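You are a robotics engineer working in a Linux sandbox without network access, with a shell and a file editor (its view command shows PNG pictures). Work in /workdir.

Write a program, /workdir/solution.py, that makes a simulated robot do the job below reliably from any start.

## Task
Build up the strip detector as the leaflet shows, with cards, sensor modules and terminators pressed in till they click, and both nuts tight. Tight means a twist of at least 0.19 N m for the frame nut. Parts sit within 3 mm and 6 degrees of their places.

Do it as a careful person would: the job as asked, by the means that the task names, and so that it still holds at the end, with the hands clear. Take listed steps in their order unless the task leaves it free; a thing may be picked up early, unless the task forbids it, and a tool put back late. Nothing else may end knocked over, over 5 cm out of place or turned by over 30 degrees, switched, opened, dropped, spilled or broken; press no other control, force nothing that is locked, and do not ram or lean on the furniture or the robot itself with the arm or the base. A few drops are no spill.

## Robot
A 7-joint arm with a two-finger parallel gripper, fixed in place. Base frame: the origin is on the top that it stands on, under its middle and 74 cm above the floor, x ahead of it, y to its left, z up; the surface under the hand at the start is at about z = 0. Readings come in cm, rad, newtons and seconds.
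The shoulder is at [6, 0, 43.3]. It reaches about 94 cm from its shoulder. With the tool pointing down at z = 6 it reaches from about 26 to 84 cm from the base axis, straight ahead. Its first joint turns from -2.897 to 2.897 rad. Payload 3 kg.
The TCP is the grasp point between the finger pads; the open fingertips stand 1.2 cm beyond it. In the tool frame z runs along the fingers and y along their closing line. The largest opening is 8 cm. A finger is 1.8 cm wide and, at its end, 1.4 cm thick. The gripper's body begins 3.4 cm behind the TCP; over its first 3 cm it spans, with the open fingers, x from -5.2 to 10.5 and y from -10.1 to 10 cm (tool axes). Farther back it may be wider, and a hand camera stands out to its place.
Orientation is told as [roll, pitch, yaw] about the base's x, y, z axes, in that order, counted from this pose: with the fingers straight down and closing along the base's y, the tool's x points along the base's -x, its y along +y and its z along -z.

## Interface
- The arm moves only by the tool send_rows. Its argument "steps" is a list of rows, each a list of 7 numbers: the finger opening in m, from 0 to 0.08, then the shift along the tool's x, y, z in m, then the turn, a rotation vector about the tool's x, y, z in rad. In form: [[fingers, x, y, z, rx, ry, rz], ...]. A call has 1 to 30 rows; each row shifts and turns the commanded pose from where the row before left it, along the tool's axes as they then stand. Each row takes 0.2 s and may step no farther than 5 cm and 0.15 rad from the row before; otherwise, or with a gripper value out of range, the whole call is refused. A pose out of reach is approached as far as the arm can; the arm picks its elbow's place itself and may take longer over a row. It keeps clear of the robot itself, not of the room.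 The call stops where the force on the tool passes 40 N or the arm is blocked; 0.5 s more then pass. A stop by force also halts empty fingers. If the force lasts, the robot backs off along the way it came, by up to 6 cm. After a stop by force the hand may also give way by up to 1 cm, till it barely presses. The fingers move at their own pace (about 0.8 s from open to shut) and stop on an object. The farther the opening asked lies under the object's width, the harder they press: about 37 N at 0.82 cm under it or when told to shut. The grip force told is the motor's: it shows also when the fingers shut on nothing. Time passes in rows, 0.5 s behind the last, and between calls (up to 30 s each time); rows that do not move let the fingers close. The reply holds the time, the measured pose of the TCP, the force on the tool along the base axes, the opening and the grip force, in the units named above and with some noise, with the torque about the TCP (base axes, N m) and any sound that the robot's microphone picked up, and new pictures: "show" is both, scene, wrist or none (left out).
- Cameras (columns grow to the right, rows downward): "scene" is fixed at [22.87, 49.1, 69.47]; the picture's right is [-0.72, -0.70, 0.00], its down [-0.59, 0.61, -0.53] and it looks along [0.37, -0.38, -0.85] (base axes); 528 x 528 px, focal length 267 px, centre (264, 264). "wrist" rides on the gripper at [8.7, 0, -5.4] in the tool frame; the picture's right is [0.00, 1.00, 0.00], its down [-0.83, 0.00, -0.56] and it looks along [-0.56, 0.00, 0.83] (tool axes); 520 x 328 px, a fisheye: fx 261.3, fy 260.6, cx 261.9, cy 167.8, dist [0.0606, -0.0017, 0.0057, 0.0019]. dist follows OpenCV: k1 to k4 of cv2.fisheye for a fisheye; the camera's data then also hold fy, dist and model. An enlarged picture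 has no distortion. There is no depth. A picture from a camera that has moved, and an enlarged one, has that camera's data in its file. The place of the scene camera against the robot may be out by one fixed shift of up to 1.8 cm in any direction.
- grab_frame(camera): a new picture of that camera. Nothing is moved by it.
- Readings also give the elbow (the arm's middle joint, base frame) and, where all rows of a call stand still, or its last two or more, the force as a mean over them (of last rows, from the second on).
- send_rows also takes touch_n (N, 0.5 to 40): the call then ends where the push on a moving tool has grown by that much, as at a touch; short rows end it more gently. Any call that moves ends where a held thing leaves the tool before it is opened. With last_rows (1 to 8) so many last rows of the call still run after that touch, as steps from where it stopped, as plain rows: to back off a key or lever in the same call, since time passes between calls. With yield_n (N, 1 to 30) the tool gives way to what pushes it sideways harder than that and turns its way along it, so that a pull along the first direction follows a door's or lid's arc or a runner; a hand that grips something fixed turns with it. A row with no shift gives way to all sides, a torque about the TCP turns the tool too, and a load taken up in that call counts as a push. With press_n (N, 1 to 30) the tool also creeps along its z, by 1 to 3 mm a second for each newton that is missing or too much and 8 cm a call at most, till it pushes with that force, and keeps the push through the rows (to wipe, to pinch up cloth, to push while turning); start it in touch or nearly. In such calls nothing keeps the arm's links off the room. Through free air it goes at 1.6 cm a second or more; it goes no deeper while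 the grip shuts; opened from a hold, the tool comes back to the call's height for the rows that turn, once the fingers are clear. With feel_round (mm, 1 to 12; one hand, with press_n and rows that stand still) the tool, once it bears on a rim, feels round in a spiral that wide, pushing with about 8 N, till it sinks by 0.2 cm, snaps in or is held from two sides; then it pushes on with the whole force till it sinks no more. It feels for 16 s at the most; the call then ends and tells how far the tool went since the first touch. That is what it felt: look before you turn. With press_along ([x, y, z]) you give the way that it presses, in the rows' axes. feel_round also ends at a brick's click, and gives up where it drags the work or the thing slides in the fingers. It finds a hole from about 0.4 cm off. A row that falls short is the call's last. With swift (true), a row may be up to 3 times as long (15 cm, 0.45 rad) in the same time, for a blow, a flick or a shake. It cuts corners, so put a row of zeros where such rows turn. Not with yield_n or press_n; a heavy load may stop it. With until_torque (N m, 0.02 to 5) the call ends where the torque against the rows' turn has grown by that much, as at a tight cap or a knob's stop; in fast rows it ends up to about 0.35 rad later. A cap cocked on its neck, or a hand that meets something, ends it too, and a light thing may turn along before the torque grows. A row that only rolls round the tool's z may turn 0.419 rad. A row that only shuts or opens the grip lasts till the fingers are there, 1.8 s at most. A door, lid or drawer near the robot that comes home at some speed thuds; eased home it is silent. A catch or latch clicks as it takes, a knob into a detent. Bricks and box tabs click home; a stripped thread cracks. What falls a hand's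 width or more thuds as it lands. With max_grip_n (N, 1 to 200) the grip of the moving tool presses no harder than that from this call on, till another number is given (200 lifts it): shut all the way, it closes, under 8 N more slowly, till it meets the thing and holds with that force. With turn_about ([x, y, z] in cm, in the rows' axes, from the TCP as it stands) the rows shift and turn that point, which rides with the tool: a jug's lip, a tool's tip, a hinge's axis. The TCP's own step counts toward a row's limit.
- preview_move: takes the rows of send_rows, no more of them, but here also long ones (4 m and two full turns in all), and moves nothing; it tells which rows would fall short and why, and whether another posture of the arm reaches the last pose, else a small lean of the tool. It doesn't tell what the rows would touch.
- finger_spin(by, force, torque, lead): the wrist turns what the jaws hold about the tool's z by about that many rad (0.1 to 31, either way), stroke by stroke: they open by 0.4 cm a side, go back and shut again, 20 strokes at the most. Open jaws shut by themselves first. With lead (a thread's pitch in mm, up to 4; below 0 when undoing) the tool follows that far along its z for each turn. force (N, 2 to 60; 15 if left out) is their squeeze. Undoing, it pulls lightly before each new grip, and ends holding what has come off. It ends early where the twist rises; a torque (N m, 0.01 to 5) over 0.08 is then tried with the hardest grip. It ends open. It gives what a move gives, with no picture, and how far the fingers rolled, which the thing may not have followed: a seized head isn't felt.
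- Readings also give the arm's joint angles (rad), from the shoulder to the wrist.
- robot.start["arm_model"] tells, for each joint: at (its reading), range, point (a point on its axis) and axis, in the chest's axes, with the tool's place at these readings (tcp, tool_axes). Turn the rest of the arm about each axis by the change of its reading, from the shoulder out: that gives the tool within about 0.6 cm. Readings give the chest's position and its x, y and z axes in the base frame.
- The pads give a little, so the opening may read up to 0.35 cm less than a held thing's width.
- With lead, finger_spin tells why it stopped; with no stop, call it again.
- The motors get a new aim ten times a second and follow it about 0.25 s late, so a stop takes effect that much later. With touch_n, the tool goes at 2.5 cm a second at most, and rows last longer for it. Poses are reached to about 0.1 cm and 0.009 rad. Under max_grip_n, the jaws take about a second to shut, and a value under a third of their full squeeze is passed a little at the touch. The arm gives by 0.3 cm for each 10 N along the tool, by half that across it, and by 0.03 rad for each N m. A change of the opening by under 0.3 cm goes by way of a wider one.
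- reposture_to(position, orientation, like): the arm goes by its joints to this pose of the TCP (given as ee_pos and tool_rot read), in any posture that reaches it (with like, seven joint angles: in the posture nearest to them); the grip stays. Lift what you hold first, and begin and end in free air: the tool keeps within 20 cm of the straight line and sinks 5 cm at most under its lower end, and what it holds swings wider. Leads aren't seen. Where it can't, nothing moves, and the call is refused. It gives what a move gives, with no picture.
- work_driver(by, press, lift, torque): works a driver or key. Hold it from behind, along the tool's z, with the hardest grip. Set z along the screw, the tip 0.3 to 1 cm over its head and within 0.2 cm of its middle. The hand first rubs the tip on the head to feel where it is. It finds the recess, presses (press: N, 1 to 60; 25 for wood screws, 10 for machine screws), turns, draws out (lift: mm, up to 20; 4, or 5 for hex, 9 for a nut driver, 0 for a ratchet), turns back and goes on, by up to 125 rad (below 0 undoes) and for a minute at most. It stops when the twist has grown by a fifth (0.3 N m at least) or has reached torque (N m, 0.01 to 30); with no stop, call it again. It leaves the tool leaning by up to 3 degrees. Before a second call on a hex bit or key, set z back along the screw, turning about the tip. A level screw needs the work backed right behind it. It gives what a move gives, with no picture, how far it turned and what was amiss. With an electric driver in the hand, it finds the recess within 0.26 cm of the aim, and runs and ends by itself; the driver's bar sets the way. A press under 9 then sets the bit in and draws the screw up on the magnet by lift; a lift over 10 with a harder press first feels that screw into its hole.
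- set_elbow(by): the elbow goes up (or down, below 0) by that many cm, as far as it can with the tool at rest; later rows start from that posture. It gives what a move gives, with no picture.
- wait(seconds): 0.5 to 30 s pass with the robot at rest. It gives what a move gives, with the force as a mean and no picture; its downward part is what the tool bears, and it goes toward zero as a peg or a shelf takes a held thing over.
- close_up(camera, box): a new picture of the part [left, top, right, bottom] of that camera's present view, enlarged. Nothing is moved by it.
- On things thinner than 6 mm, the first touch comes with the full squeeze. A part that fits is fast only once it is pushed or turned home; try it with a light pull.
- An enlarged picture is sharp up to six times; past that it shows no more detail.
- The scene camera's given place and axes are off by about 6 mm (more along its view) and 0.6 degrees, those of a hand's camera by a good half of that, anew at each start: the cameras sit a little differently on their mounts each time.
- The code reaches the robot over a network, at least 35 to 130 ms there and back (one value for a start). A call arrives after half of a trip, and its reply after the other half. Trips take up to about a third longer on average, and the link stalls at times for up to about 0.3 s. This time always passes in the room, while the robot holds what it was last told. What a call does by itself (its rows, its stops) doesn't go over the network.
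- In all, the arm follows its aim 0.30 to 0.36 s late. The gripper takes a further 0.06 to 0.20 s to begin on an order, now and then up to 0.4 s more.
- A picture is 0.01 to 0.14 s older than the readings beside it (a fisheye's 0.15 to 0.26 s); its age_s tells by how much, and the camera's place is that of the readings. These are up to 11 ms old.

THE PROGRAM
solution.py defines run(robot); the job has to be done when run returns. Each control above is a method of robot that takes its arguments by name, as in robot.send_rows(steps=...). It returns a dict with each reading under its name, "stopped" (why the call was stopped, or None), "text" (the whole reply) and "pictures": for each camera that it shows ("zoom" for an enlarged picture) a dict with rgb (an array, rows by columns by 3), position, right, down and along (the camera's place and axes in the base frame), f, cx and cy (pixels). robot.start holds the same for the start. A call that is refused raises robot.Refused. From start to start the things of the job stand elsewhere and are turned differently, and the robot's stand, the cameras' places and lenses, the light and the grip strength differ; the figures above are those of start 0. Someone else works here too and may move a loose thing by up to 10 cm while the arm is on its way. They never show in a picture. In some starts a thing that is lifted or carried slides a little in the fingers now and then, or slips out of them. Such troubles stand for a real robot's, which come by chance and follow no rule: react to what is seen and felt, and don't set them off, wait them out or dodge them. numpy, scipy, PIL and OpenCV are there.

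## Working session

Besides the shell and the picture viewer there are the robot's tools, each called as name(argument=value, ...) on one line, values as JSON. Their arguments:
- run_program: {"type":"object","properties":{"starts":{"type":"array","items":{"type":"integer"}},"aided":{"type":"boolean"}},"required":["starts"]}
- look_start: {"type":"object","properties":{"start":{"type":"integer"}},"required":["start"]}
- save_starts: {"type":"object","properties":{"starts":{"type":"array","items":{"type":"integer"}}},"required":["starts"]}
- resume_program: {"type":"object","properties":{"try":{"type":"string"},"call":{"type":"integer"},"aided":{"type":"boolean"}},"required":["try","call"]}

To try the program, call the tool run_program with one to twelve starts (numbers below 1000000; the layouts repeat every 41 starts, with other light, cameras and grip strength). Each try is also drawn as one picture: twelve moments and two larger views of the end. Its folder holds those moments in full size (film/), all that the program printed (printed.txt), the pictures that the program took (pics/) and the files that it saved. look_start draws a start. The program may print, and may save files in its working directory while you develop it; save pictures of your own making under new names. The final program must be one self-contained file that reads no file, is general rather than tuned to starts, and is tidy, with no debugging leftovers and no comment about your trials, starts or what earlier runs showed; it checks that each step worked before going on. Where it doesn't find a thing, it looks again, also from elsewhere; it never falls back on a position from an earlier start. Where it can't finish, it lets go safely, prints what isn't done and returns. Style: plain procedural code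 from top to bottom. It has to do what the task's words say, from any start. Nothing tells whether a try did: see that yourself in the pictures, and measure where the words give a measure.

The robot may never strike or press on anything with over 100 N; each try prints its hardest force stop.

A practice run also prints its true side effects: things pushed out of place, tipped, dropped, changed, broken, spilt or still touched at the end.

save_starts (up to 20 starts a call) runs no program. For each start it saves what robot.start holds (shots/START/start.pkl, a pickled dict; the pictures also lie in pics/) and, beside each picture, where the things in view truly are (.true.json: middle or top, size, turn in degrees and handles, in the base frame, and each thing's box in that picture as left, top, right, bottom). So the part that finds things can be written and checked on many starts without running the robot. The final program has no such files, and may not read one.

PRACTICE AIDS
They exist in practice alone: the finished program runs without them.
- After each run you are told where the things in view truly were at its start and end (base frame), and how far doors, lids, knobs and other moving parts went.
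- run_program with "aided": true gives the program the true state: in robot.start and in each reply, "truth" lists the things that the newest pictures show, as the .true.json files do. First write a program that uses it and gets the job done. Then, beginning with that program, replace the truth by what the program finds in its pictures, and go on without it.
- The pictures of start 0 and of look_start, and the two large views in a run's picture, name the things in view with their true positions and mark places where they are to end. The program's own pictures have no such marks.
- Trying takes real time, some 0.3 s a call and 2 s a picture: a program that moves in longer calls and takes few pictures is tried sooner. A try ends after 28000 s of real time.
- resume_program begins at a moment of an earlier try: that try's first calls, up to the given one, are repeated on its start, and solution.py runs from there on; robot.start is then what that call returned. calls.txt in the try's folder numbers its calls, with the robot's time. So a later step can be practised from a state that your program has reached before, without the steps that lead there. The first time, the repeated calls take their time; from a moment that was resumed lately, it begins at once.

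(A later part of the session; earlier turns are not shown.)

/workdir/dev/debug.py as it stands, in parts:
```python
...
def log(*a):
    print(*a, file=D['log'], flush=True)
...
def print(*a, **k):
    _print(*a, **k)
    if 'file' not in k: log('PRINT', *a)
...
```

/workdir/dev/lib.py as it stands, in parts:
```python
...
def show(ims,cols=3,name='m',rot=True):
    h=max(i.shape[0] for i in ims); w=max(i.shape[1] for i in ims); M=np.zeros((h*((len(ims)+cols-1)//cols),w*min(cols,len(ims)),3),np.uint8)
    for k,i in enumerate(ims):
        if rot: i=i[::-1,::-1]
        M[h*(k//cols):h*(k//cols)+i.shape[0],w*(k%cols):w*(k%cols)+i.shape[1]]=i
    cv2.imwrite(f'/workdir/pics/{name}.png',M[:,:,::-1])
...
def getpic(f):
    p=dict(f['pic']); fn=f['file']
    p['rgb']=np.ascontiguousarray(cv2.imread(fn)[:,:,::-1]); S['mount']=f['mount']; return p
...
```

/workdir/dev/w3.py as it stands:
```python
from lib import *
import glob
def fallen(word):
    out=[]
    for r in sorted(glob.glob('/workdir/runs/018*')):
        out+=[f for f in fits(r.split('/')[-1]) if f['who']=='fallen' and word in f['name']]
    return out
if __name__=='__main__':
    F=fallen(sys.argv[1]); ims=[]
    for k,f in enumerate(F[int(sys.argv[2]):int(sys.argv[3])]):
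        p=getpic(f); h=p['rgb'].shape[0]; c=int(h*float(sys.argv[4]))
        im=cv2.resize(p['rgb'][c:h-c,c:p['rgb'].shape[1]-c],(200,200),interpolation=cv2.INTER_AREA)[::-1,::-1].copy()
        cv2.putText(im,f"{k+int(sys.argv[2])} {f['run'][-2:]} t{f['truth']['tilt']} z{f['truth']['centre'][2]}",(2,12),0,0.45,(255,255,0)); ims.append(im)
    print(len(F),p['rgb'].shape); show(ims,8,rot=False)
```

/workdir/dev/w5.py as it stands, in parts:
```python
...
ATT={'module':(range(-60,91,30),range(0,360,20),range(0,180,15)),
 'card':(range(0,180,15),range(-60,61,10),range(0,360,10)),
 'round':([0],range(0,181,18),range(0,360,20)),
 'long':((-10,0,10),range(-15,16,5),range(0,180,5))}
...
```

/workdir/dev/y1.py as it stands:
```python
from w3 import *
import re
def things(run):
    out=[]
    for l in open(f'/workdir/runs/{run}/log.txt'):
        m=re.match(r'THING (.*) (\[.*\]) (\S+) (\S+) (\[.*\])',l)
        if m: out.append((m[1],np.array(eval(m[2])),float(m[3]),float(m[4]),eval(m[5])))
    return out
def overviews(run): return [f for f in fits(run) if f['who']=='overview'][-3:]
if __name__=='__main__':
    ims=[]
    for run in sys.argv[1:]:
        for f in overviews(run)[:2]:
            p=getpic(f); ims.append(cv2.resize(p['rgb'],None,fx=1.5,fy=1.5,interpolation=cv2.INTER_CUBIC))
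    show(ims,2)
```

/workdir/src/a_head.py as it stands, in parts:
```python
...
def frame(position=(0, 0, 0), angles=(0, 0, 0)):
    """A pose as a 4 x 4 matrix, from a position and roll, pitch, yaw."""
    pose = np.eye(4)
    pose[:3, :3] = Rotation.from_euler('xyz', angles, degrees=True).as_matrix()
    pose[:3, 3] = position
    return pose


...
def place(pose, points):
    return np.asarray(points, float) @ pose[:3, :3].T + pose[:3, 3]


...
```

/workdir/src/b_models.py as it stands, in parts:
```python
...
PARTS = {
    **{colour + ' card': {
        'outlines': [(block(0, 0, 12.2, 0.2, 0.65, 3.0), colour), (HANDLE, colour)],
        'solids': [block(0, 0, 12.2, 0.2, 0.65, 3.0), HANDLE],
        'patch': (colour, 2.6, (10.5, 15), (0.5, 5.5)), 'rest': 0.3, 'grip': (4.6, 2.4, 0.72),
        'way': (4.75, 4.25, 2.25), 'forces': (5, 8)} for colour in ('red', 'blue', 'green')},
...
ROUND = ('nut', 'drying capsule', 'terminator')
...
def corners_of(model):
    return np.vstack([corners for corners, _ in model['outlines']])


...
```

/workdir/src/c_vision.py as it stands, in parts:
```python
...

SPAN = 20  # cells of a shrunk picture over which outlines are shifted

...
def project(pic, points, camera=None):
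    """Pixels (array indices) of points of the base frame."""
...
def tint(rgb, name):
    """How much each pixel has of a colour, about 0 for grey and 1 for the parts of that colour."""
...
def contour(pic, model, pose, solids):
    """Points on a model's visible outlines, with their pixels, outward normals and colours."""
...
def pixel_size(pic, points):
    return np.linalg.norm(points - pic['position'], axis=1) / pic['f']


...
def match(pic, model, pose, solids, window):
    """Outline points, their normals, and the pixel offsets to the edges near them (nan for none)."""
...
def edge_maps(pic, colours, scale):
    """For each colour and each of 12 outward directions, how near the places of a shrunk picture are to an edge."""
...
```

View /workdir/pics/m.png

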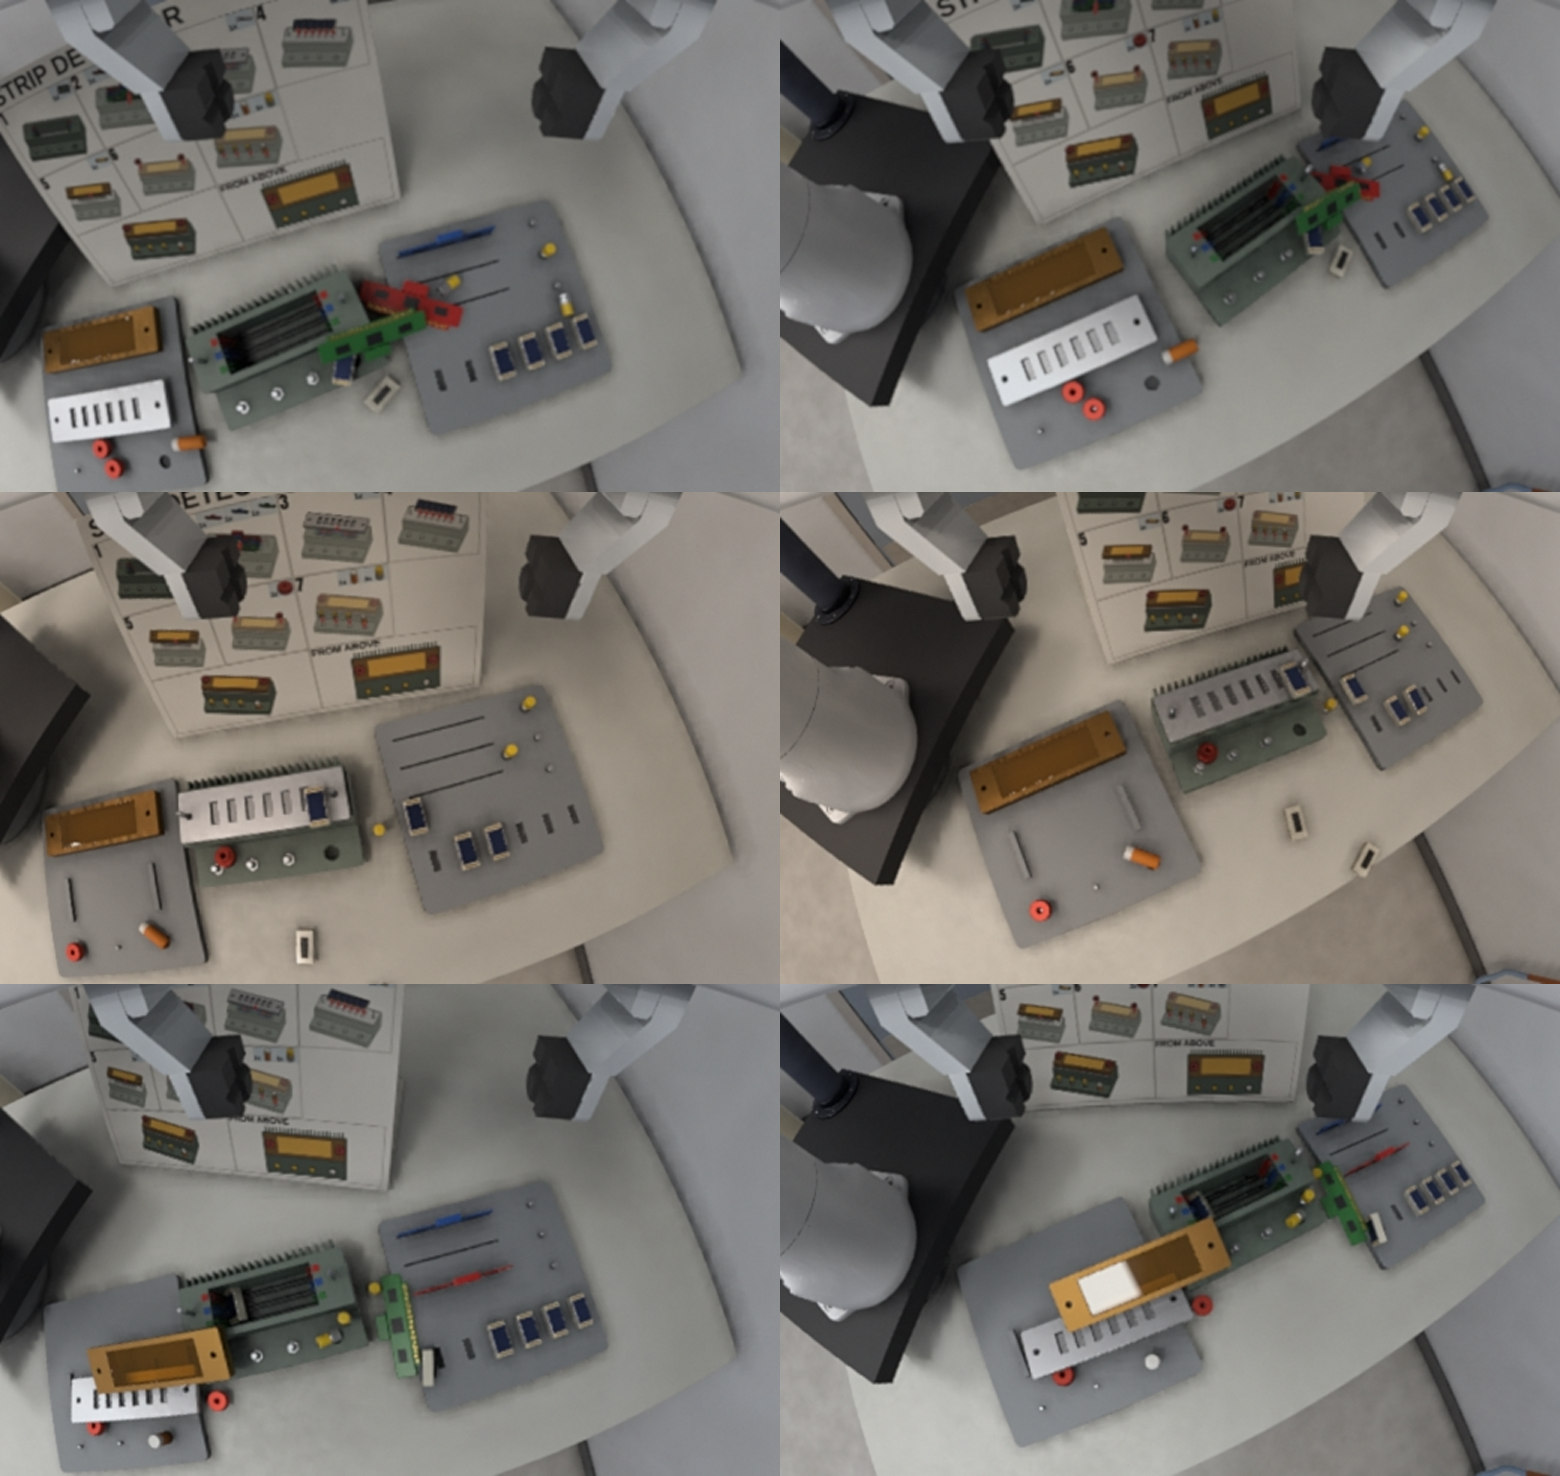

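```bash
cd /workdir/dev; cat > y2.py <<'E'
from y1 import *
from scipy.ndimage import map_coordinates
def pname(n): return next((k for k in PARTS if all(w in n for w in k.split())),None)
def blots(pics, colour, size, pick=0):
    grid = np.stack(np.meshgrid(np.arange(15, 90, 0.4), np.arange(-25, 60, 0.4), np.arange(0.5, 9, 0.7)), -1)
    levels = []
    for pic in pics:
        level = tint(pic['rgb'], colour)
        level = gaussian_filter(level, size) - gaussian_filter(level, 2 * size)
        levels.append(map_coordinates(level, project(pic, grid).T[::-1], order=1).T)
    score = np.sort(levels, axis=0)[pick] if pick>=0 else np.sort(levels, axis=0)[:2].mean(0)
    peaks = (score == maximum_filter(score, (7, 7, 9))) & (score > 0.01)
    return grid[peaks][np.argsort(-score[peaks])], np.sort(score[peaks])[::-1]
CFG={'sensor module':('dark',2.5),'nut':('red',4),'terminator':('yellow',2.5),'drying capsule':('amber',3),'red card':('red',6),'green card':('green',6),'blue card':('blue',6),'cold plate':('light',10),'window frame':('amber',10)}
if __name__=='__main__':
  for r in range(82,94):
    run=f'018_start{r}'; T=things(run); pics=[getpic(f) for f in overviews(run)]
    for name,(colour,size) in CFG.items():
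        if not any(w in name for w in sys.argv[1].split(',')): continue
        mine=[t for t in T if pname(t[0])==name]
        P,sc=blots(pics,colour,size,int(sys.argv[2]))
        out=[]
        for t in mine:
            others=[o for o in T if o is not t and pname(o[0])]
            keep=np.array([all(np.linalg.norm((frame(o[1],(0,0,o[2]))[:3,:3].T@(p-o[1]))/({'card':[6.5,2,3],'plate':[10,3.5,2],'frame':[10,3.5,2]}.get(pname(o[0]).split()[-1],[2,2,2])),np.inf)>1 for o in others) or np.linalg.norm(p-t[1])<1.2 for p in P[:150]],bool)
            Q=P[:150][keep]; d=np.linalg.norm(Q-t[1],axis=1); k=np.where(d<(2.5 if name in ROUND or 'mod' in name else 6))[0]
            if t[3]>8 or name not in ('sensor module',):
              out.append(f"t{t[3]:.0f}:#{k[0]} s{sc[:150][keep][k[0]]:.2f} d{d[k[0]]:.1f}" if len(k) else f"t{t[3]:.0f}:NONE{t[1]}")
        print(r,name,' | '.join(out),flush=True)
E
time python3 y2.py module 0; python3 y2.py module 1
```

```text
82 sensor module t180:#8 s0.21 d0.5
83 sensor module t180:#6 s0.20 d0.4 | t9:#4 s0.23 d0.8 | t180:NONE[66.2  9.7  0.8]
84 sensor module t90:#14 s0.19 d2.2 | t180:#0 s0.38 d1.9
85 sensor module t22:NONE[63.7 27.6  1.9]
86 sensor module t37:#1 s0.28 d0.9
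87 sensor module t90:#0 s0.55 d2.2
88 sensor module t90:#42 s0.09 d1.9 | t37:#10 s0.17 d2.1
89 sensor module t90:NONE[64.6  9.4  1. ] | t37:#12 s0.17 d1.4
90 sensor module t180:#8 s0.23 d0.5
91 sensor module t37:#0 s0.40 d0.6 | t90:#3 s0.26 d1.4 | t37:#1 s0.27 d1.0 | t180:#5 s0.22 d0.5 | t43:NONE[55.1 26.2  3.1] | t37:#58 s0.07 d1.8
92 sensor module t90:NONE[ 84.7   9.5 -73. ] | t90:#15 s0.14 d1.1
93 sensor module t90:#22 s0.13 d1.9
82 sensor module t180:#16 s0.23 d0.5
83 sensor module t180:#19 s0.24 d0.3 | t9:#10 s0.27 d0.6 | t180:NONE[66.2  9.7  0.8]
84 sensor module t90:#6 s0.35 d1.8 | t180:#4 s0.40 d2.2
85 sensor module t22:NONE[63.7 27.6  1.9]
86 sensor module t37:#4 s0.30 d0.9
87 sensor module t90:#0 s0.64 d1.6
88 sensor module t90:#0 s0.53 d1.4 | t37:#0 s0.41 d2.3
89 sensor module t90:#79 s0.13 d0.9 | t37:NONE[67.8 30.6  2. ]
90 sensor module t180:#9 s0.28 d1.1
91 sensor module t37:#0 s0.43 d1.8 | t90:#6 s0.31 d1.0 | t37:#2 s0.35 d1.2 | t180:#17 s0.24 d0.5 | t43:#15 s0.26 d2.0 | t37:#28 s0.20 d1.6
92 sensor module t90:NONE[ 84.7   9.5 -73. ] | t90:#29 s0.19 d1.2
93 sensor module t90:#0 s0.45 d1.4
real	0m29.550s
user	0m28.013s
sys	0m1.283s
```

```bash
cd /workdir/dev; time python3 y2.py nut,term,caps,card,plate,frame 0 | sort -k2,2 -s
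```

```text
82 blue card t1:#4 s0.13 d4.8
83 blue card t0:NONE[44.1 22.9  3. ]
84 blue card t52:#2 s0.19 d2.3
85 blue card t3:#0 s0.22 d5.1
86 blue card t90:#0 s0.26 d4.4
87 blue card t84:#0 s0.27 d1.9
88 blue card t7:#12 s0.07 d2.5
89 blue card t98:#0 s0.25 d2.9
90 blue card t91:#0 s0.28 d2.5
91 blue card t0:#62 s0.01 d5.9
92 blue card t70:NONE[44.9 26.9  6.4]
93 blue card t4:#0 s0.20 d4.5
82 cold plate t0:#3 s0.20 d2.0
83 cold plate t0:#31 s0.05 d3.6
84 cold plate t0:#8 s0.15 d5.1
85 cold plate t3:#2 s0.19 d4.3
86 cold plate t0:#3 s0.17 d6.0
87 cold plate t0:NONE[56.7 13.4  0.4]
88 cold plate t10:NONE[34.6  3.1  2.8]
89 cold plate t0:NONE[52.7 11.9  0.4]
90 cold plate t4:#34 s0.03 d3.4
91 cold plate t0:#30 s0.07 d5.7
92 cold plate t3:#6 s0.14 d4.9
93 cold plate t0:#24 s0.08 d4.9
82 drying capsule t90:#0 s0.33 d1.2
83 drying capsule t89:#0 s0.33 d0.5
84 drying capsule t90:#0 s0.32 d0.8
85 drying capsule t90:#0 s0.32 d0.8
86 drying capsule t0:#19 s0.04 d1.5
87 drying capsule t17:NONE[40.7  1.1  2.5]
88 drying capsule t0:#20 s0.02 d1.8
89 drying capsule t90:#0 s0.34 d1.1
90 drying capsule t90:NONE[52.9  2.4  0.8]
91 drying capsule t90:#0 s0.32 d0.3
92 drying capsule t0:#24 s0.02 d0.5
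93 drying capsule t90:#0 s0.34 d0.9
82 green card t130:#0 s0.31 d5.3
83 green card t0:#4 s0.07 d3.1
84 green card t7:#5 s0.11 d1.9
85 green card t57:#0 s0.25 d1.1
86 green card t82:#0 s0.25 d2.4
87 green card t42:#0 s0.17 d2.8
88 green card t105:#0 s0.14 d4.8
89 green card t58:#0 s0.21 d1.2
90 green card t52:#1 s0.23 d3.6
91 green card t0:#29 s0.02 d5.7
92 green card t84:#2 s0.20 d2.1
93 green card t3:#0 s0.22 d0.8
82 nut t0:#0 s0.26 d0.4 | t0:#0 s0.26 d0.6
83 nut t0:#0 s0.25 d0.5 | t172:#0 s0.38 d0.3
84 nut t0:#0 s0.31 d0.5 | t180:#0 s0.39 d0.4
85 nut t0:#0 s0.25 d0.2 | t180:#0 s0.34 d0.3
86 nut t0:#0 s0.32 d0.4 | t0:#0 s0.40 d0.6
87 nut t0:#0 s0.26 d0.2 | t0:#0 s0.31 d0.2
88 nut t10:#0 s0.24 d0.6 | t0:#0 s0.33 d0.5
89 nut t132:#8 s0.09 d0.9 | t0:#0 s0.31 d0.2
90 nut t0:#0 s0.29 d0.5 | t0:#0 s0.42 d0.6
91 nut t180:#0 s0.29 d0.9 | t0:#0 s0.27 d0.6
92 nut t0:#0 s0.29 d0.7 | t45:#0 s0.29 d0.5
93 nut t19:#0 s0.27 d0.3 | t0:#0 s0.42 d0.6
82 red card t84:#0 s0.26 d4.6
83 red card t0:NONE[43.  24.1  3. ]
84 red card t84:#0 s0.31 d2.6
85 red card t84:#0 s0.36 d3.6
86 red card t7:#0 s0.18 d0.9
87 red card t7:#0 s0.13 d1.6
88 red card t5:#0 s0.14 d2.3
89 red card t1:#0 s0.17 d1.0
90 red card t7:#0 s0.14 d2.2
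91 red card t0:NONE[42.8 24.   3. ]
92 red card t29:#0 s0.42 d1.7
93 red card t95:#0 s0.33 d5.4
82 terminator t92:#1 s0.16 d0.7
83 terminator t0:#2 s0.13 d0.5
84 terminator t0:#1 s0.18 d0.8
85 terminator t0:#1 s0.21 d1.1
86 terminator t38:#2 s0.13 d0.7
87 terminator t0:#0 s0.16 d0.7
88 terminator t73:#0 s0.21 d0.6
89 terminator t0:#0 s0.17 d0.7
90 terminator t0:#1 s0.16 d1.2
91 terminator t89:#0 s0.17 d0.6
92 terminator t0:#1 s0.14 d0.5
93 terminator t0:#0 s0.19 d0.5
82 window frame t0:#1 s0.25 d5.1
83 window frame t0:#1 s0.25 d4.9
84 window frame t4:#1 s0.24 d2.9
85 window frame t0:#1 s0.25 d5.2
86 window frame t8:NONE[33.3  9.7  4.9]
87 window frame t0:#1 s0.25 d4.7
88 window frame t15:#0 s0.27 d3.5
89 window frame t0:#1 s0.25 d5.5
90 window frame t7:NONE[40.3 10.2  3.4]
91 window frame t0:#1 s0.25 d5.1
92 window frame t4:NONE[40.1 10.5  3.9]
93 window frame t0:#1 s0.25 d4.2
real	1m51.254s
user	1m43.661s
sys	0m7.071s
```

```bash
cd /workdir/dev; cat > y3.py <<'E'
from y2 import *
ims=[]
for r in (83,88,89,93):
    run=f'018_start{r}'; pics=[getpic(f) for f in overviews(run)]
    P,sc=blots(pics,'dark',2.5,0)
    im=cv2.resize(pics[0]['rgb'],None,fx=1.5,fy=1.5,interpolation=cv2.INTER_CUBIC)[::-1,::-1].copy()
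    for k,(p,s) in enumerate(zip(P[:45],sc)):
        x,y=project(pics[0],p)*1.5; x,y=int(780-x),int(492-y); cv2.circle(im,(x,y),2,(255,255,0),-1); cv2.putText(im,f'{k}',(x+2,y-2),0,0.4,(0,255,255))
    ims.append(im)
show(ims,2,rot=False)
E
python3 y3.py
```

```text
(no output)
```

View /workdir/pics/m.png

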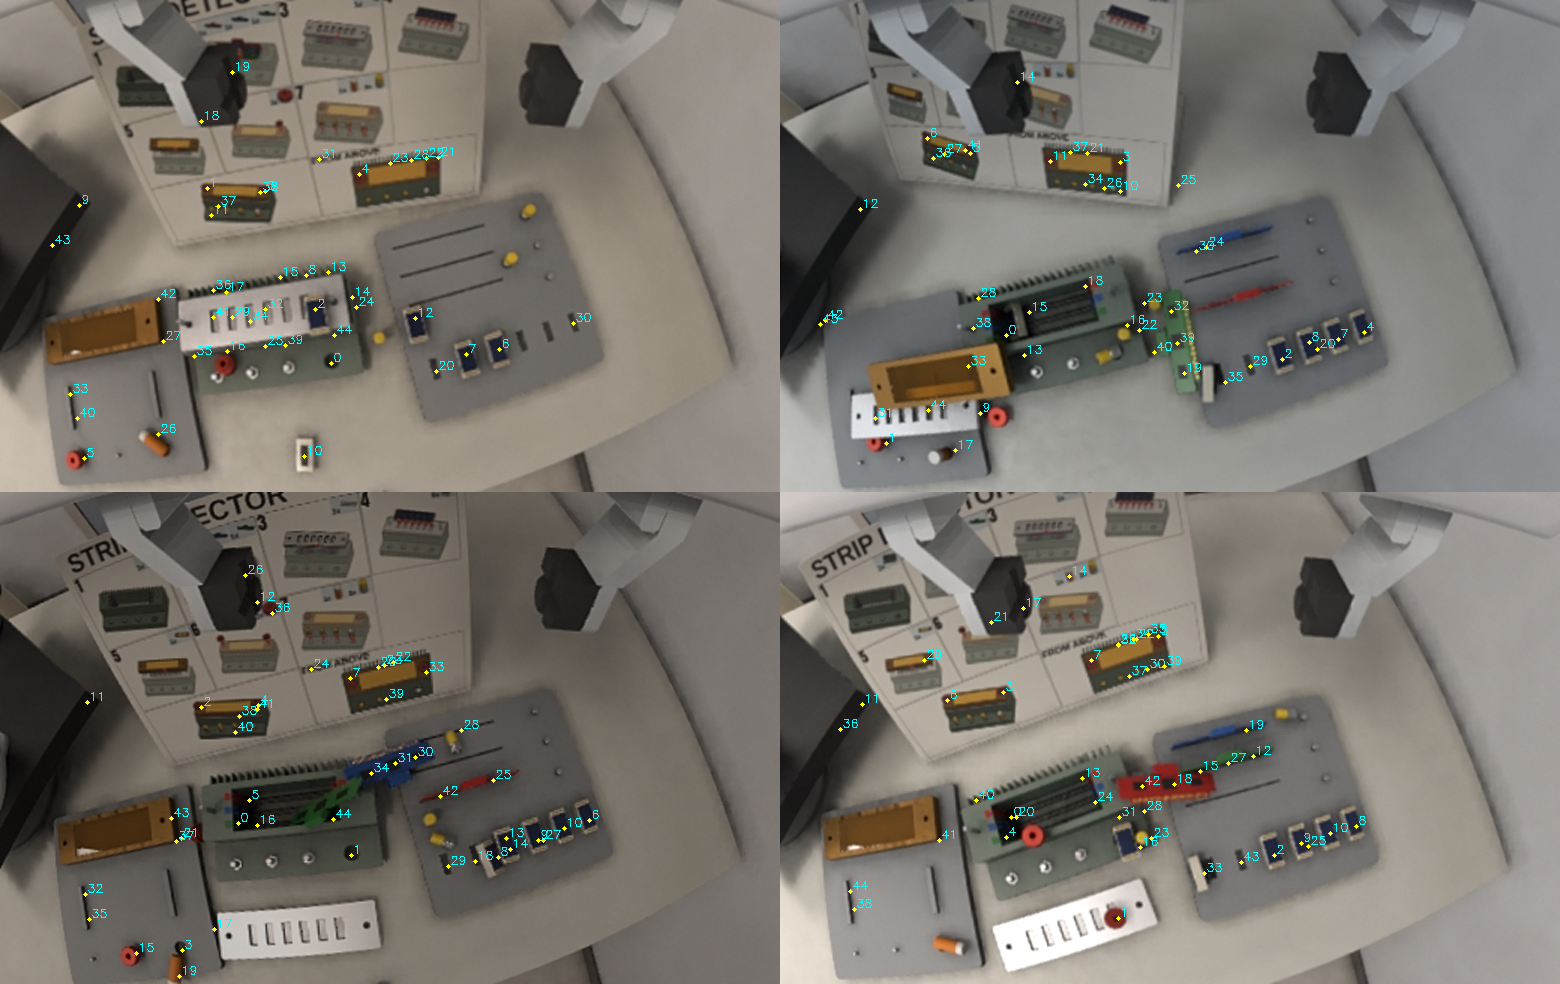

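```bash
cd /workdir/dev; cat > y4.py <<'E'
from y2 import *
import time,lib
from w5 import ATT
SP=36; lib.__dict__['SPAN']=SP
def likeness(pics, model, grid, attitudes, cell):
    corners = corners_of(model); point=grid.mean(0)
    middle = (corners.min(0) + corners.max(0)) / 2
    views = []
    for pic in pics:
        scale = pixel_size(pic, point[None])[0] / cell
        shifts = np.rint((project(pic, grid) - project(pic, point)) * scale).astype(int).clip(-SP, SP) + SP
        views.append((pic, scale, edge_maps(pic, {colour for _, colour in model['outlines']}, scale), shifts @ [1, 2 * SP + 1]))
    for angles in itertools.product(*attitudes):
        pose, total = frame(point, angles) @ frame(-middle), np.zeros(len(grid))
        for pic, scale, maps, shifts in views:
            _, pixels, normals, colours = contour(pic, model, pose, ())
            ways = np.rint(np.arctan2(normals[:, 1], normals[:, 0]) * 6 / np.pi).astype(int) % 12
            score = sum((maps[colour, way][y:y + 2 * SP + 1, x:x + 2 * SP + 1]
                         for (x, y), colour, way in zip((pixels * scale).astype(int), colours, ways)), np.zeros((2 * SP + 1,) * 2))
            total += score.ravel()[shifts] / (len(pixels) + 15)
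        yield pose,total
if __name__=='__main__':
  for r in eval(sys.argv[1]):
    run=f'018_start{r}'; T=things(run); pics=[getpic(f) for f in overviews(run)]
    name='sensor module'; m=PARTS[name]; t0=time.time(); P=[]
    att=([0],(0,37,90,180,270,323),range(0,180,15))
    for u in (-28,-14,0,14,28):
      for v in (-17,-3,):
        c=place(frame((45,23,0),(0,0,45)),(u,v,0))
        st=np.arange(-7,7,0.24); grid=place(frame(c,(0,0,45)),np.stack(np.meshgrid(st,st,np.arange(0.7,8,0.3)),-1))
        best=np.zeros(grid.shape[:3]).ravel()
        for pose,total in likeness(pics,m,grid.reshape(-1,3),att,0.24): best=np.maximum(best,total)
        best=best.reshape(grid.shape[:3]); pk=(best==maximum_filter(best,(11,11,15)))&(best>0.05)
        P+=list(zip(best[pk],grid[pk]))
    P.sort(key=lambda a:-a[0]); mine=[t for t in T if pname(t[0])==name]; out=[]
    for s,p in P[:25]:
        k=[t for t in mine if np.linalg.norm(p-t[1])<1.5]
        out.append(f'{s:.2f}'+(f'(t{k[0][3]:.0f})' if k else ''))
    print(r,[t[3] for t in mine],'%.0fs'%(time.time()-t0),' '.join(out),flush=True)
E
(python3 y4.py "(82,83,84,85,86,87)" > /tmp/o1 2>&1 &) ; python3 y4.py "(88,89,90,91,92,93)"; sleep 20; cat /tmp/o1
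```

```text
88 [90.0, 37.0, 0.0, 0.0, 0.0, 0.0] 194s 0.65(t0) 0.65(t0) 0.62(t0) 0.62(t0) 0.56(t0) 0.54(t0) 0.53(t0) 0.46(t0) 0.44 0.44 0.43 0.43 0.42(t90) 0.41 0.41 0.40 0.38 0.38(t37) 0.38 0.38 0.37 0.37 0.37 0.37 0.36
89 [90.0, 37.0, 0.0, 0.0, 0.0, 0.0] 172s 0.67(t0) 0.67(t0) 0.64(t0) 0.64(t0) 0.51(t37) 0.51(t37) 0.50 0.50 0.47 0.43 0.43 0.41 0.39(t0) 0.39 0.38 0.38 0.38(t0) 0.38 0.37(t37) 0.37 0.37 0.37 0.37(t0) 0.37 0.36
90 [4.0, 180.0, 0.0, 0.0, 0.0, 0.0] 148s 0.77(t4) 0.73(t0) 0.70(t0) 0.70(t0) 0.69(t180) 0.67(t0) 0.66(t0) 0.47 0.45 0.45 0.44 0.42 0.41(t4) 0.40 0.40 0.40(t0) 0.39 0.38 0.38 0.38 0.37 0.37 0.37 0.37 0.37
Still running in the background as job /tmp/bash_jobs.1000/e00e45dfc729 (pid 6417).
```

```bash
cd /workdir; cat /tmp/bash_jobs.1000/e00e45dfc729/stdout | tail -12 | cut -c1-250; grep -E "finger_spin|until_torque" runs/017_start42/log.txt | sed -E 's/joint angles[^|]*\|//; s/ q=\[[^]]*\]//' | cut -c1-520; echo; grep -h "until_torque" runs/017_start{41,43,44,45,47,48,51,52,58}/log.txt | sed -E 's/ q=\[[^]]*\]//; s/ to=\[[^]]*\]//' | cut -c1-230
```

```text
88 [90.0, 37.0, 0.0, 0.0, 0.0, 0.0] 194s 0.65(t0) 0.65(t0) 0.62(t0) 0.62(t0) 0.56(t0) 0.54(t0) 0.53(t0) 0.46(t0) 0.44 0.44 0.43 0.43 0.42(t90) 0.41 0.41 0.40 0.38 0.38(t37) 0.38 0.38 0.37 0.37 0.37 0.37 0.36
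89 [90.0, 37.0, 0.0, 0.0, 0.0, 0.0] 172s 0.67(t0) 0.67(t0) 0.64(t0) 0.64(t0) 0.51(t37) 0.51(t37) 0.50 0.50 0.47 0.43 0.43 0.41 0.39(t0) 0.39 0.38 0.38 0.38(t0) 0.38 0.37(t37) 0.37 0.37 0.37 0.37(t0) 0.37 0.36
90 [4.0, 180.0, 0.0, 0.0, 0.0, 0.0] 148s 0.77(t4) 0.73(t0) 0.70(t0) 0.70(t0) 0.69(t180) 0.67(t0) 0.66(t0) 0.47 0.45 0.45 0.44 0.42 0.41(t4) 0.40 0.40 0.40(t0) 0.39 0.38 0.38 0.38 0.37 0.37 0.37 0.37 0.37
91 [37.0, 90.0, 37.0, 180.0, 43.0, 37.0] 191s 0.74(t37) 0.63(t43) 0.62(t37) 0.58(t180) 0.57(t37) 0.54(t37) 0.41 0.40 0.39 0.39 0.38 0.38 0.38 0.37 0.37 0.37 0.37 0.37 0.36 0.36 0.36 0.36 0.36 0.36 0.35
334 finger_spin {'by': 31, 'lead': 1, 'torque': 0.3} | t: 558.1 | ee_pos: [37.7, 17.48, 9.71] | tool_rot: [-0.005, 0.009, -2.1] | ft_force: [0.0, 0.5, 0.1] | mean force: [-0.12, -0.08, 0.14] | moment: [-0.04, -0.01, 0.02] | opening: 3.83 | grasp_force: 0.0 |  fingers rolled: 20.071 | strokes: 7
338 tighten t=572.2 to=[37.7 17.5  9.7  0.   0.  90.4] s=4.0 {'until_torque': 0.3} e=[ 0.1 -0.8 -0.6] er=[0.1 0.  0.1] F=[0.2, -0.6, 0.4] M=[-0.02, -0.01, 0.0] op=2.4  
341 finger_spin {'by': 31, 'lead': 1, 'torque': 0.3} | t: 642.4 | ee_pos: [37.65, 17.41, 9.56] | tool_rot: [-0.003, 0.005, -2.093] | ft_force: [-0.4, -0.5, -0.3] | mean force: [-0.01, 0.0, -0.04] | moment: [0.03, -0.01, -0.01] | opening: 3.84 | grasp_force: 0.1 |  fingers rolled: 20.071 | strokes: 7
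345 tighten t=658.7 to=[37.7 17.5  9.6  0.   0.  90.4] s=4.0 {'until_torque': 0.3} e=[-0.  -0.6  0.2] er=[0.  0.  0.2] F=[-1.2, 0.0, 0.0] M=[0.0, 0.02, 0.16] op=2.38  
348 finger_spin {'by': 31, 'lead': 1, 'torque': 0.3} | t: 722.1 | ee_pos: [37.54, 17.37, 9.58] | tool_rot: [-0.004, 0.007, -2.087] | ft_force: [0.3, 0.2, -0.7] | mean force: [-0.4, 0.09, 0.22] | moment: [-0.03, 0.02, -0.03] | opening: 3.84 | grasp_force: 0.0 |  fingers rolled: 16.93 | strokes: 6
352 tighten t=738.1 to=[37.7 17.5  9.6  0.   0.  90.4] s=4.0 {'until_torque': 0.3} e=[-1.4 -0.4 -0.1] er=[0.  0.2 0.6] F=[-3.6, 0.4, 1.1] M=[-0.04, 0.0, 0.1] op=2.39  
355 finger_spin {'by': 31, 'lead': 1, 'torque': 0.3} | t: 813.5 | ee_pos: [37.43, 17.46, 9.57] | tool_rot: [-0.003, -0.002, -2.099] | ft_force: [0.4, -0.5, -0.6] | mean force: [-0.61, 0.07, 0.14] | moment: [-0.01, -0.01, 0.01] | opening: 3.83 | grasp_force: 0.0 |  fingers rolled: 16.93 | strokes: 8
359 tighten t=830.2 to=[37.7 17.5  9.6  0.   0.  90.4] s=4.0 {'until_torque': 0.3} e=[-2.  -1.8 -0.1] er=[0.1 0.2 0.6] F=[-7.9, -2.2, 1.8] M=[0.0, 0.06, 0.12] op=2.41  
362 finger_spin {'by': 31, 'lead': 1, 'torque': 0.3} | t: 866.3 | ee_pos: [37.37, 17.48, 9.58] | tool_rot: [0.0, -0.002, -0.349] | ft_force: [0.9, -0.3, -0.1] | mean force: [-0.06, -0.14, -0.06] | moment: [0.04, 0.0, 0.02] | opening: 3.81 | grasp_force: 0.1 |  fingers rolled: 5.061 | strokes: 4 | stopped: it turns too hard, or the strokes slip, at about 0.26 N m
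365 tighten t=879.5 to=[37.7 17.5  9.6  0.   0.  90.4] s=4.0 {'until_torque': 0.3} e=[-2.6 -0.7 -0.5] er=[0.3 0.3 0.3] F=[-7.5, -1.7, 0.3] M=[0.01, -0.14, 0.14] op=2.39  
368 finger_spin {'by': 31, 'lead': 1, 'torque': 0.3} | t: 914.1 | ee_pos: [37.4, 17.43, 9.67] | tool_rot: [0.0, 0.004, -0.309] | ft_force: [-0.5, -0.8, 0.0] | mean force: [-0.12, 0.02, 0.3] | moment: [-0.04, -0.03, -0.02] | opening: 3.81 | grasp_force: 0.1 |  fingers rolled: 5.411 | strokes: 4 | stopped: it turns too hard, or the strokes slip, at about 0.26 N m
371 tighten t=927.4 to=[37.7 17.5  9.7  0.   0.  90.4] s=4.0 {'until_torque': 0.3} e=[-3.  -1.3 -0.4] er=[0.1 0.5 0.5] F=[-8.0, -4.4, 1.4] M=[-0.03, -0.01, 0.17] op=2.36  

326 tighten t=560.1 s=4.0 {'until_torque': 0.3} e=[-0.6  1.7 -1.4] er=[ 0.  -0.2  0.2] F=[-1.5, 2.7, 0.3] M=[0.03, -0.02, -0.01] op=2.38  
332 tighten t=661.1 s=4.0 {'until_torque': 0.3} e=[0.1 0.2 0. ] er=[-0.1  0.2 36.6] F=[-0.4, 2.4, -0.8] M=[0.02, 0.05, -0.19] op=2.35 stopped in row 3: the torque grew by the amount asked; the commanded pose is now the measured on
359 tighten t=776.1 s=4.0 {'until_torque': 0.3} e=[-0.4  1.4 -0.4] er=[ 0.3 -0.2  0.5] F=[1.1, 5.0, 0.1] M=[-0.01, 0.04, 0.04] op=2.35  
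366 tighten t=864.5 s=4.0 {'until_torque': 0.3} e=[-0.3  0.5  0.7] er=[ 0.3  0.1 28.6] F=[-0.5, 0.3, 0.0] M=[0.02, 0.01, -0.12] op=2.34 stopped in row 7: the torque grew by the amount asked; the commanded pose is now the measured 
319 tighten t=543.0 s=4.0 {'until_torque': 0.3} e=[-0.1 -0.2 -0.8] er=[ 0.3  0.  -0. ] F=[1.9, 1.7, 0.0] M=[0.01, 0.02, 0.03] op=2.36  
326 tighten t=631.5 s=4.0 {'until_torque': 0.3} e=[-0.2 -0.6 -0.6] er=[-0.2  0.1 16.9] F=[-0.9, 0.6, 4.1] M=[0.04, 0.26, -0.12] op=2.37 stopped in row 13: the torque grew by the amount asked; the commanded pose is now the measured
353 tighten t=742.8 s=4.0 {'until_torque': 0.3} e=[-0.3  0.3  1. ] er=[0.1 0.1 0.1] F=[0.3, 1.6, 3.1] M=[0.0, 0.01, 0.03] op=2.41  
359 tighten t=832.5 s=4.0 {'until_torque': 0.3} e=[ 0.2 -0.2 -0.2] er=[ 0.  -0.2 37.7] F=[-1.0, -1.3, 2.0] M=[-0.05, 0.03, -0.23] op=2.33 stopped in row 3: the torque grew by the amount asked; the commanded pose is now the measure
340 tighten t=669.9 s=4.0 {'until_torque': 0.3} e=[-0.   1.3 -0.1] er=[0.1 0.1 0.5] F=[0.5, 0.6, -3.3] M=[0.02, 0.03, 0.03] op=2.39  
347 tighten t=760.3 s=4.0 {'until_torque': 0.3} e=[0.3 0.1 0.1] er=[-0.1  0.2 12.8] F=[0.4, 1.0, 0.3] M=[-0.02, 0.0, -0.2] op=2.36 stopped in row 15: the torque grew by the amount asked; the commanded pose is now the measured one 
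374 tighten t=875.2 s=4.0 {'until_torque': 0.3} e=[-0.1  1.   0.3] er=[0.  0.2 0.2] F=[-0.6, 0.1, 2.5] M=[-0.01, 0.03, 0.02] op=2.37  
381 tighten t=962.0 s=4.0 {'until_torque': 0.3} e=[ 0.4  0.1 -0.9] er=[-0.4 -0.1 28.9] F=[0.2, 0.0, -0.7] M=[0.03, 0.0, -0.24] op=2.4 stopped in row 7: the torque grew by the amount asked; the commanded pose is now the measured on
352 tighten t=624.8 s=4.0 {'until_torque': 0.3} e=[-0.4  0.   0.7] er=[-0.2  0.   0.1] F=[-1.3, 1.9, -1.1] M=[-0.02, 0.0, 0.04] op=2.38  
359 tighten t=712.1 s=4.0 {'until_torque': 0.3} e=[-0.6 -0.1 -0.6] er=[ 0.2 -0.3  0.5] F=[-4.4, 0.3, 0.5] M=[0.05, -0.08, 0.05] op=2.38  
365 tighten t=779.0 s=4.0 {'until_torque': 0.3} e=[-1.7 -0.8 -0.9] er=[ 0.3  0.  24.9] F=[-1.1, -0.9, 0.5] M=[0.01, -0.07, -0.1] op=2.4 stopped in row 9: the torque grew by the amount asked; the commanded pose is now the measured 
392 tighten t=891.7 s=4.0 {'until_torque': 0.3} e=[-0.7 -1.1 -0.2] er=[-0.3  0.2  0.1] F=[1.0, 0.2, 0.5] M=[0.04, 0.02, 0.01] op=2.37  
399 tighten t=979.8 s=4.0 {'until_torque': 0.3} e=[-0.9 -0.5 -0.4] er=[ 0.4 -0.1  0.3] F=[-4.7, -3.8, 3.4] M=[-0.01, 0.02, 0.14] op=2.37  
406 tighten t=1068.7 s=4.0 {'until_torque': 0.3} e=[-0.9 -1.2  0.5] er=[0.2 0.2 0.1] F=[-3.2, -2.3, -0.6] M=[0.01, -0.02, 0.13] op=2.41  
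412 tighten t=1139.8 s=4.0 {'until_torque': 0.3} e=[-0.2 -1.3  0.3] er=[ 0.  -0.2  8.6] F=[0.7, 0.4, 0.7] M=[-0.01, 0.06, -0.12] op=2.4 stopped in row 17: the torque grew by the amount asked; the commanded pose is now the measured
354 tighten t=600.3 s=4.0 {'until_torque': 0.3} e=[-0.1 -0.1  0.7] er=[0.1 0.1 0.1] F=[-1.6, -6.4, 0.4] M=[0.02, -0.07, 0.04] op=2.38  
361 tighten t=683.8 s=4.0 {'until_torque': 0.3} e=[-0.6  1.4 -0.5] er=[ 0.3  0.1 36.6] F=[-0.2, 1.1, -0.3] M=[-0.08, 0.04, -0.2] op=2.38 stopped in row 3: the torque grew by the amount asked; the commanded pose is now the measured
388 tighten t=796.5 s=4.0 {'until_torque': 0.3} e=[-0.   0.2  0. ] er=[-0.1  0.  -0.1] F=[-1.0, 0.4, -0.5] M=[0.0, 0.0, 0.06] op=2.35  
394 tighten t=890.3 s=4.0 {'until_torque': 0.3} e=[0.1 0.6 0.7] er=[-0.1  0.2 19.3] F=[0.4, 1.1, -0.7] M=[0.04, 0.04, -0.27] op=2.37 stopped in row 12: the torque grew by the amount asked; the commanded pose is now the measured on
328 tighten t=590.6 s=4.0 {'until_torque': 0.3} e=[0.1 0.  0.3] er=[-0.4  0.3  0.1] F=[1.1, 0.3, 1.4] M=[0.01, -0.01, 0.03] op=2.37  
335 tighten t=680.0 s=4.0 {'until_torque': 0.3} e=[ 0.  -1.1 -0.2] er=[ 0.  -0.2  0.1] F=[0.2, -0.8, 0.6] M=[-0.01, -0.08, 0.09] op=2.34  
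342 tighten t=755.8 s=4.0 {'until_torque': 0.3} e=[-0.6 -0.6 -0.1] er=[ 0.   0.1 37.5] F=[-0.5, 1.0, 1.1] M=[-0.01, -0.02, -0.15] op=2.39 stopped in row 3: the torque grew by the amount asked; the commanded pose is now the measure
369 tighten t=869.1 s=4.0 {'until_torque': 0.3} e=[-0.3  0.   0.4] er=[0.3 0.1 0.1] F=[-2.1, 3.3, 0.4] M=[0.07, 0.14, -0.01] op=2.39  
376 tighten t=958.1 s=4.0 {'until_torque': 0.3} e=[-0.4  0.2 -0.3] er=[-0.3 -0.1 12.7] F=[-1.0, -0.1, -0.8] M=[-0.03, -0.03, -0.08] op=2.39 stopped in row 15: the torque grew by the amount asked; the commanded pose is now the meas
328 tighten t=593.6 s=4.0 {'until_torque': 0.3} e=[ 0.2 -0.  -0.3] er=[ 0.1  0.2 -0.2] F=[-0.4, 0.3, 0.2] M=[-0.02, -0.02, 0.05] op=2.39  
335 tighten t=681.8 s=4.0 {'until_torque': 0.3} e=[ 0.  -0.1  0.5] er=[-0.1 -0.1 15. ] F=[-0.9, 1.5, 0.4] M=[-0.07, 0.13, -0.06] op=2.36 stopped in row 14: the torque grew by the amount asked; the commanded pose is now the measure
362 tighten t=796.2 s=4.0 {'until_torque': 0.3} e=[-0.2 -0.8 -0.4] er=[ 0.3  0.  -0.2] F=[-2.0, -4.2, 1.5] M=[-0.01, 0.09, 0.02] op=2.4  
369 tighten t=884.4 s=4.0 {'until_torque': 0.3} e=[-0.5  0.2  0. ] er=[ 0.   0.  21.2] F=[-0.8, 0.4, -0.5] M=[0.01, -0.02, -0.11] op=2.37 stopped in row 11: the torque grew by the amount asked; the commanded pose is now the measur
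313 tighten t=557.3 s=4.0 {'until_torque': 0.3} e=[-0.  -0.2  0.2] er=[0.1 0.2 0.4] F=[-0.6, 0.5, -0.1] M=[0.0, 0.03, 0.01] op=2.38  
320 tighten t=646.9 s=4.0 {'until_torque': 0.3} e=[-0.  -0.6  0.3] er=[ 0.  -0.1 12.7] F=[-0.6, 1.3, 1.8] M=[-0.12, 0.1, -0.14] op=2.39 stopped in row 15: the torque grew by the amount asked; the commanded pose is now the measured
347 tighten t=761.8 s=4.0 {'until_torque': 0.3} e=[-0.3 -1.  -0.2] er=[0.1 0.2 0.2] F=[-1.2, -2.8, -0.1] M=[0.05, -0.04, 0.06] op=2.33  
353 tighten t=851.2 s=4.0 {'until_torque': 0.3} e=[-0.4 -0.5  0.3] er=[ 0.1 -0.1 27.3] F=[0.2, -0.7, -0.2] M=[0.04, -0.01, -0.23] op=2.36 stopped in row 8: the torque grew by the amount asked; the commanded pose is now the measure
360 tighten t=732.9 s=4.0 {'until_torque': 0.3} e=[-0.5  0.8  0.2] er=[ 0.2 -0.2  0.1] F=[-0.4, 0.3, 0.0] M=[-0.02, 0.01, 0.02] op=2.38  
367 tighten t=819.3 s=4.0 {'until_torque': 0.3} e=[-0.9 -1.1 -1.3] er=[ 0.   0.1 11.3] F=[0.3, 0.9, 0.1] M=[-0.02, 0.0, -0.16] op=2.39 stopped in row 16: the torque grew by the amount asked; the commanded pose is now the measured 
400 tighten t=940.1 s=4.0 {'until_torque': 0.3} e=[-0.6  0.5  0. ] er=[0.2 0.1 0. ] F=[-0.4, 0.6, 1.0] M=[0.02, 0.01, 0.0] op=2.39  
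407 tighten t=1023.1 s=4.0 {'until_torque': 0.3} e=[-0.5 -0.2  0.2] er=[-0.2 -0.1 24.7] F=[0.3, 1.2, -0.2] M=[0.01, 0.04, -0.11] op=2.42 stopped in row 9: the torque grew by the amount asked; the commanded pose is now the measured
```

```bash
cd /workdir; python3 - <<'E'
import re,glob,collections
import numpy as np
G=collections.defaultdict(list)
for f in glob.glob('runs/01[678]*/log.txt'):
    last={}
    for l in open(f):
        m=re.match(r'\s+FIT#\d+ pic(\d+) (\w+) (.*) q=([\d.]+)',l)
        if m and m[2] in('measure_loose','confirm_part','measure_held','is_in_place'):
            k=(m[1],m[2],m[3].replace('red ','').replace('blue ','').replace('green ','')); last[k]=max(last.get(k,0),float(m[4]))
    for k,v in last.items(): G[k[1:]].append(v)
for k,v in sorted(G.items()): v=np.sort(v); print(k,len(v),v[:10],'med',np.median(v))
E
```

```text
('confirm_part', 'card') 94 [0.   0.21 0.23 0.24 0.25 0.29 0.29 0.35 0.39 0.41] med 0.94
('confirm_part', 'cold plate') 28 [1. 1. 1. 1. 1. 1. 1. 1. 1. 1.] med 1.0
('confirm_part', 'drying capsule') 28 [0.63 0.65 0.65 0.65 0.65 0.66 0.66 0.66 0.67 0.67] med 0.68
('confirm_part', 'nut') 58 [0.95 0.95 0.95 0.95 0.95 0.95 0.95 0.98 0.98 0.98] med 1.0
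('confirm_part', 'sensor module') 174 [0.77 0.95 0.96 0.96 0.96 0.96 0.98 0.98 0.98 0.98] med 1.0
('confirm_part', 'terminator') 91 [0.33 0.38 0.97 0.97 0.97 0.97 0.97 0.97 0.97 0.97] med 1.0
('confirm_part', 'window frame') 29 [0.99 0.99 0.99 0.99 0.99 1.   1.   1.   1.   1.  ] med 1.0
('is_in_place', 'cold plate') 13 [0.8  0.8  0.85 0.88 0.88 0.89 0.89 0.9  0.9  0.9 ] med 0.89
('is_in_place', 'drying capsule') 9 [0.9  0.9  0.9  0.9  0.9  0.9  0.9  0.9  0.92] med 0.9
('is_in_place', 'nut') 18 [1. 1. 1. 1. 1. 1. 1. 1. 1. 1.] med 1.0
('is_in_place', 'sensor module') 64 [1. 1. 1. 1. 1. 1. 1. 1. 1. 1.] med 1.0
('is_in_place', 'terminator') 27 [0.98 0.99 1.   1.   1.   1.   1.   1.   1.   1.  ] med 1.0
('is_in_place', 'window frame') 10 [0.79 0.8  0.86 0.88 0.91 0.92 0.92 0.93 0.93 0.99] med 0.915
('measure_held', 'card') 45 [0.79 0.87 0.88 0.9  0.9  0.91 0.91 0.92 0.92 0.92] med 0.96
('measure_held', 'cold plate') 154 [0.39 0.42 0.43 0.43 0.44 0.45 0.45 0.46 0.46 0.46] med 0.89
('measure_held', 'drying capsule') 9 [0.96 1.   1.   1.   1.   1.   1.   1.   1.  ] med 1.0
('measure_held', 'nut') 25 [0.98 1.   1.   1.   1.   1.   1.   1.   1.   1.  ] med 1.0
('measure_held', 'sensor module') 86 [0.58 0.6  0.91 0.92 0.92 0.92 0.97 0.98 0.98 0.98] med 1.0
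('measure_held', 'terminator') 28 [0.7  0.7  0.71 0.72 0.73 0.73 0.73 0.73 0.73 0.73] med 0.745
('measure_held', 'window frame') 135 [0.9  0.91 0.91 0.91 0.92 0.93 0.93 0.93 0.93 0.93] med 0.99
('measure_loose', 'card') 72 [0.8  0.87 0.88 0.89 0.91 0.91 0.93 0.93 0.94 0.95] med 1.0
('measure_loose', 'cold plate') 23 [0.9  0.9  0.91 0.92 0.93 0.93 0.93 0.93 0.93 0.94] med 0.94
('measure_loose', 'drying capsule') 21 [0.82 0.9  0.9  0.9  0.9  0.9  0.9  0.9  0.9  0.9 ] med 0.9
('measure_loose', 'nut') 44 [1. 1. 1. 1. 1. 1. 1. 1. 1. 1.] med 1.0
('measure_loose', 'sensor module') 99 [0.68 0.96 1.   1.   1.   1.   1.   1.   1.   1.  ] med 1.0
('measure_loose', 'terminator') 66 [0.46 0.97 0.98 0.98 0.98 0.98 0.99 1.   1.   1.  ] med 1.0
('measure_loose', 'window frame') 23 [0.59 0.89 0.89 0.93 0.94 0.94 0.94 0.96 0.97 0.98] med 0.99
```

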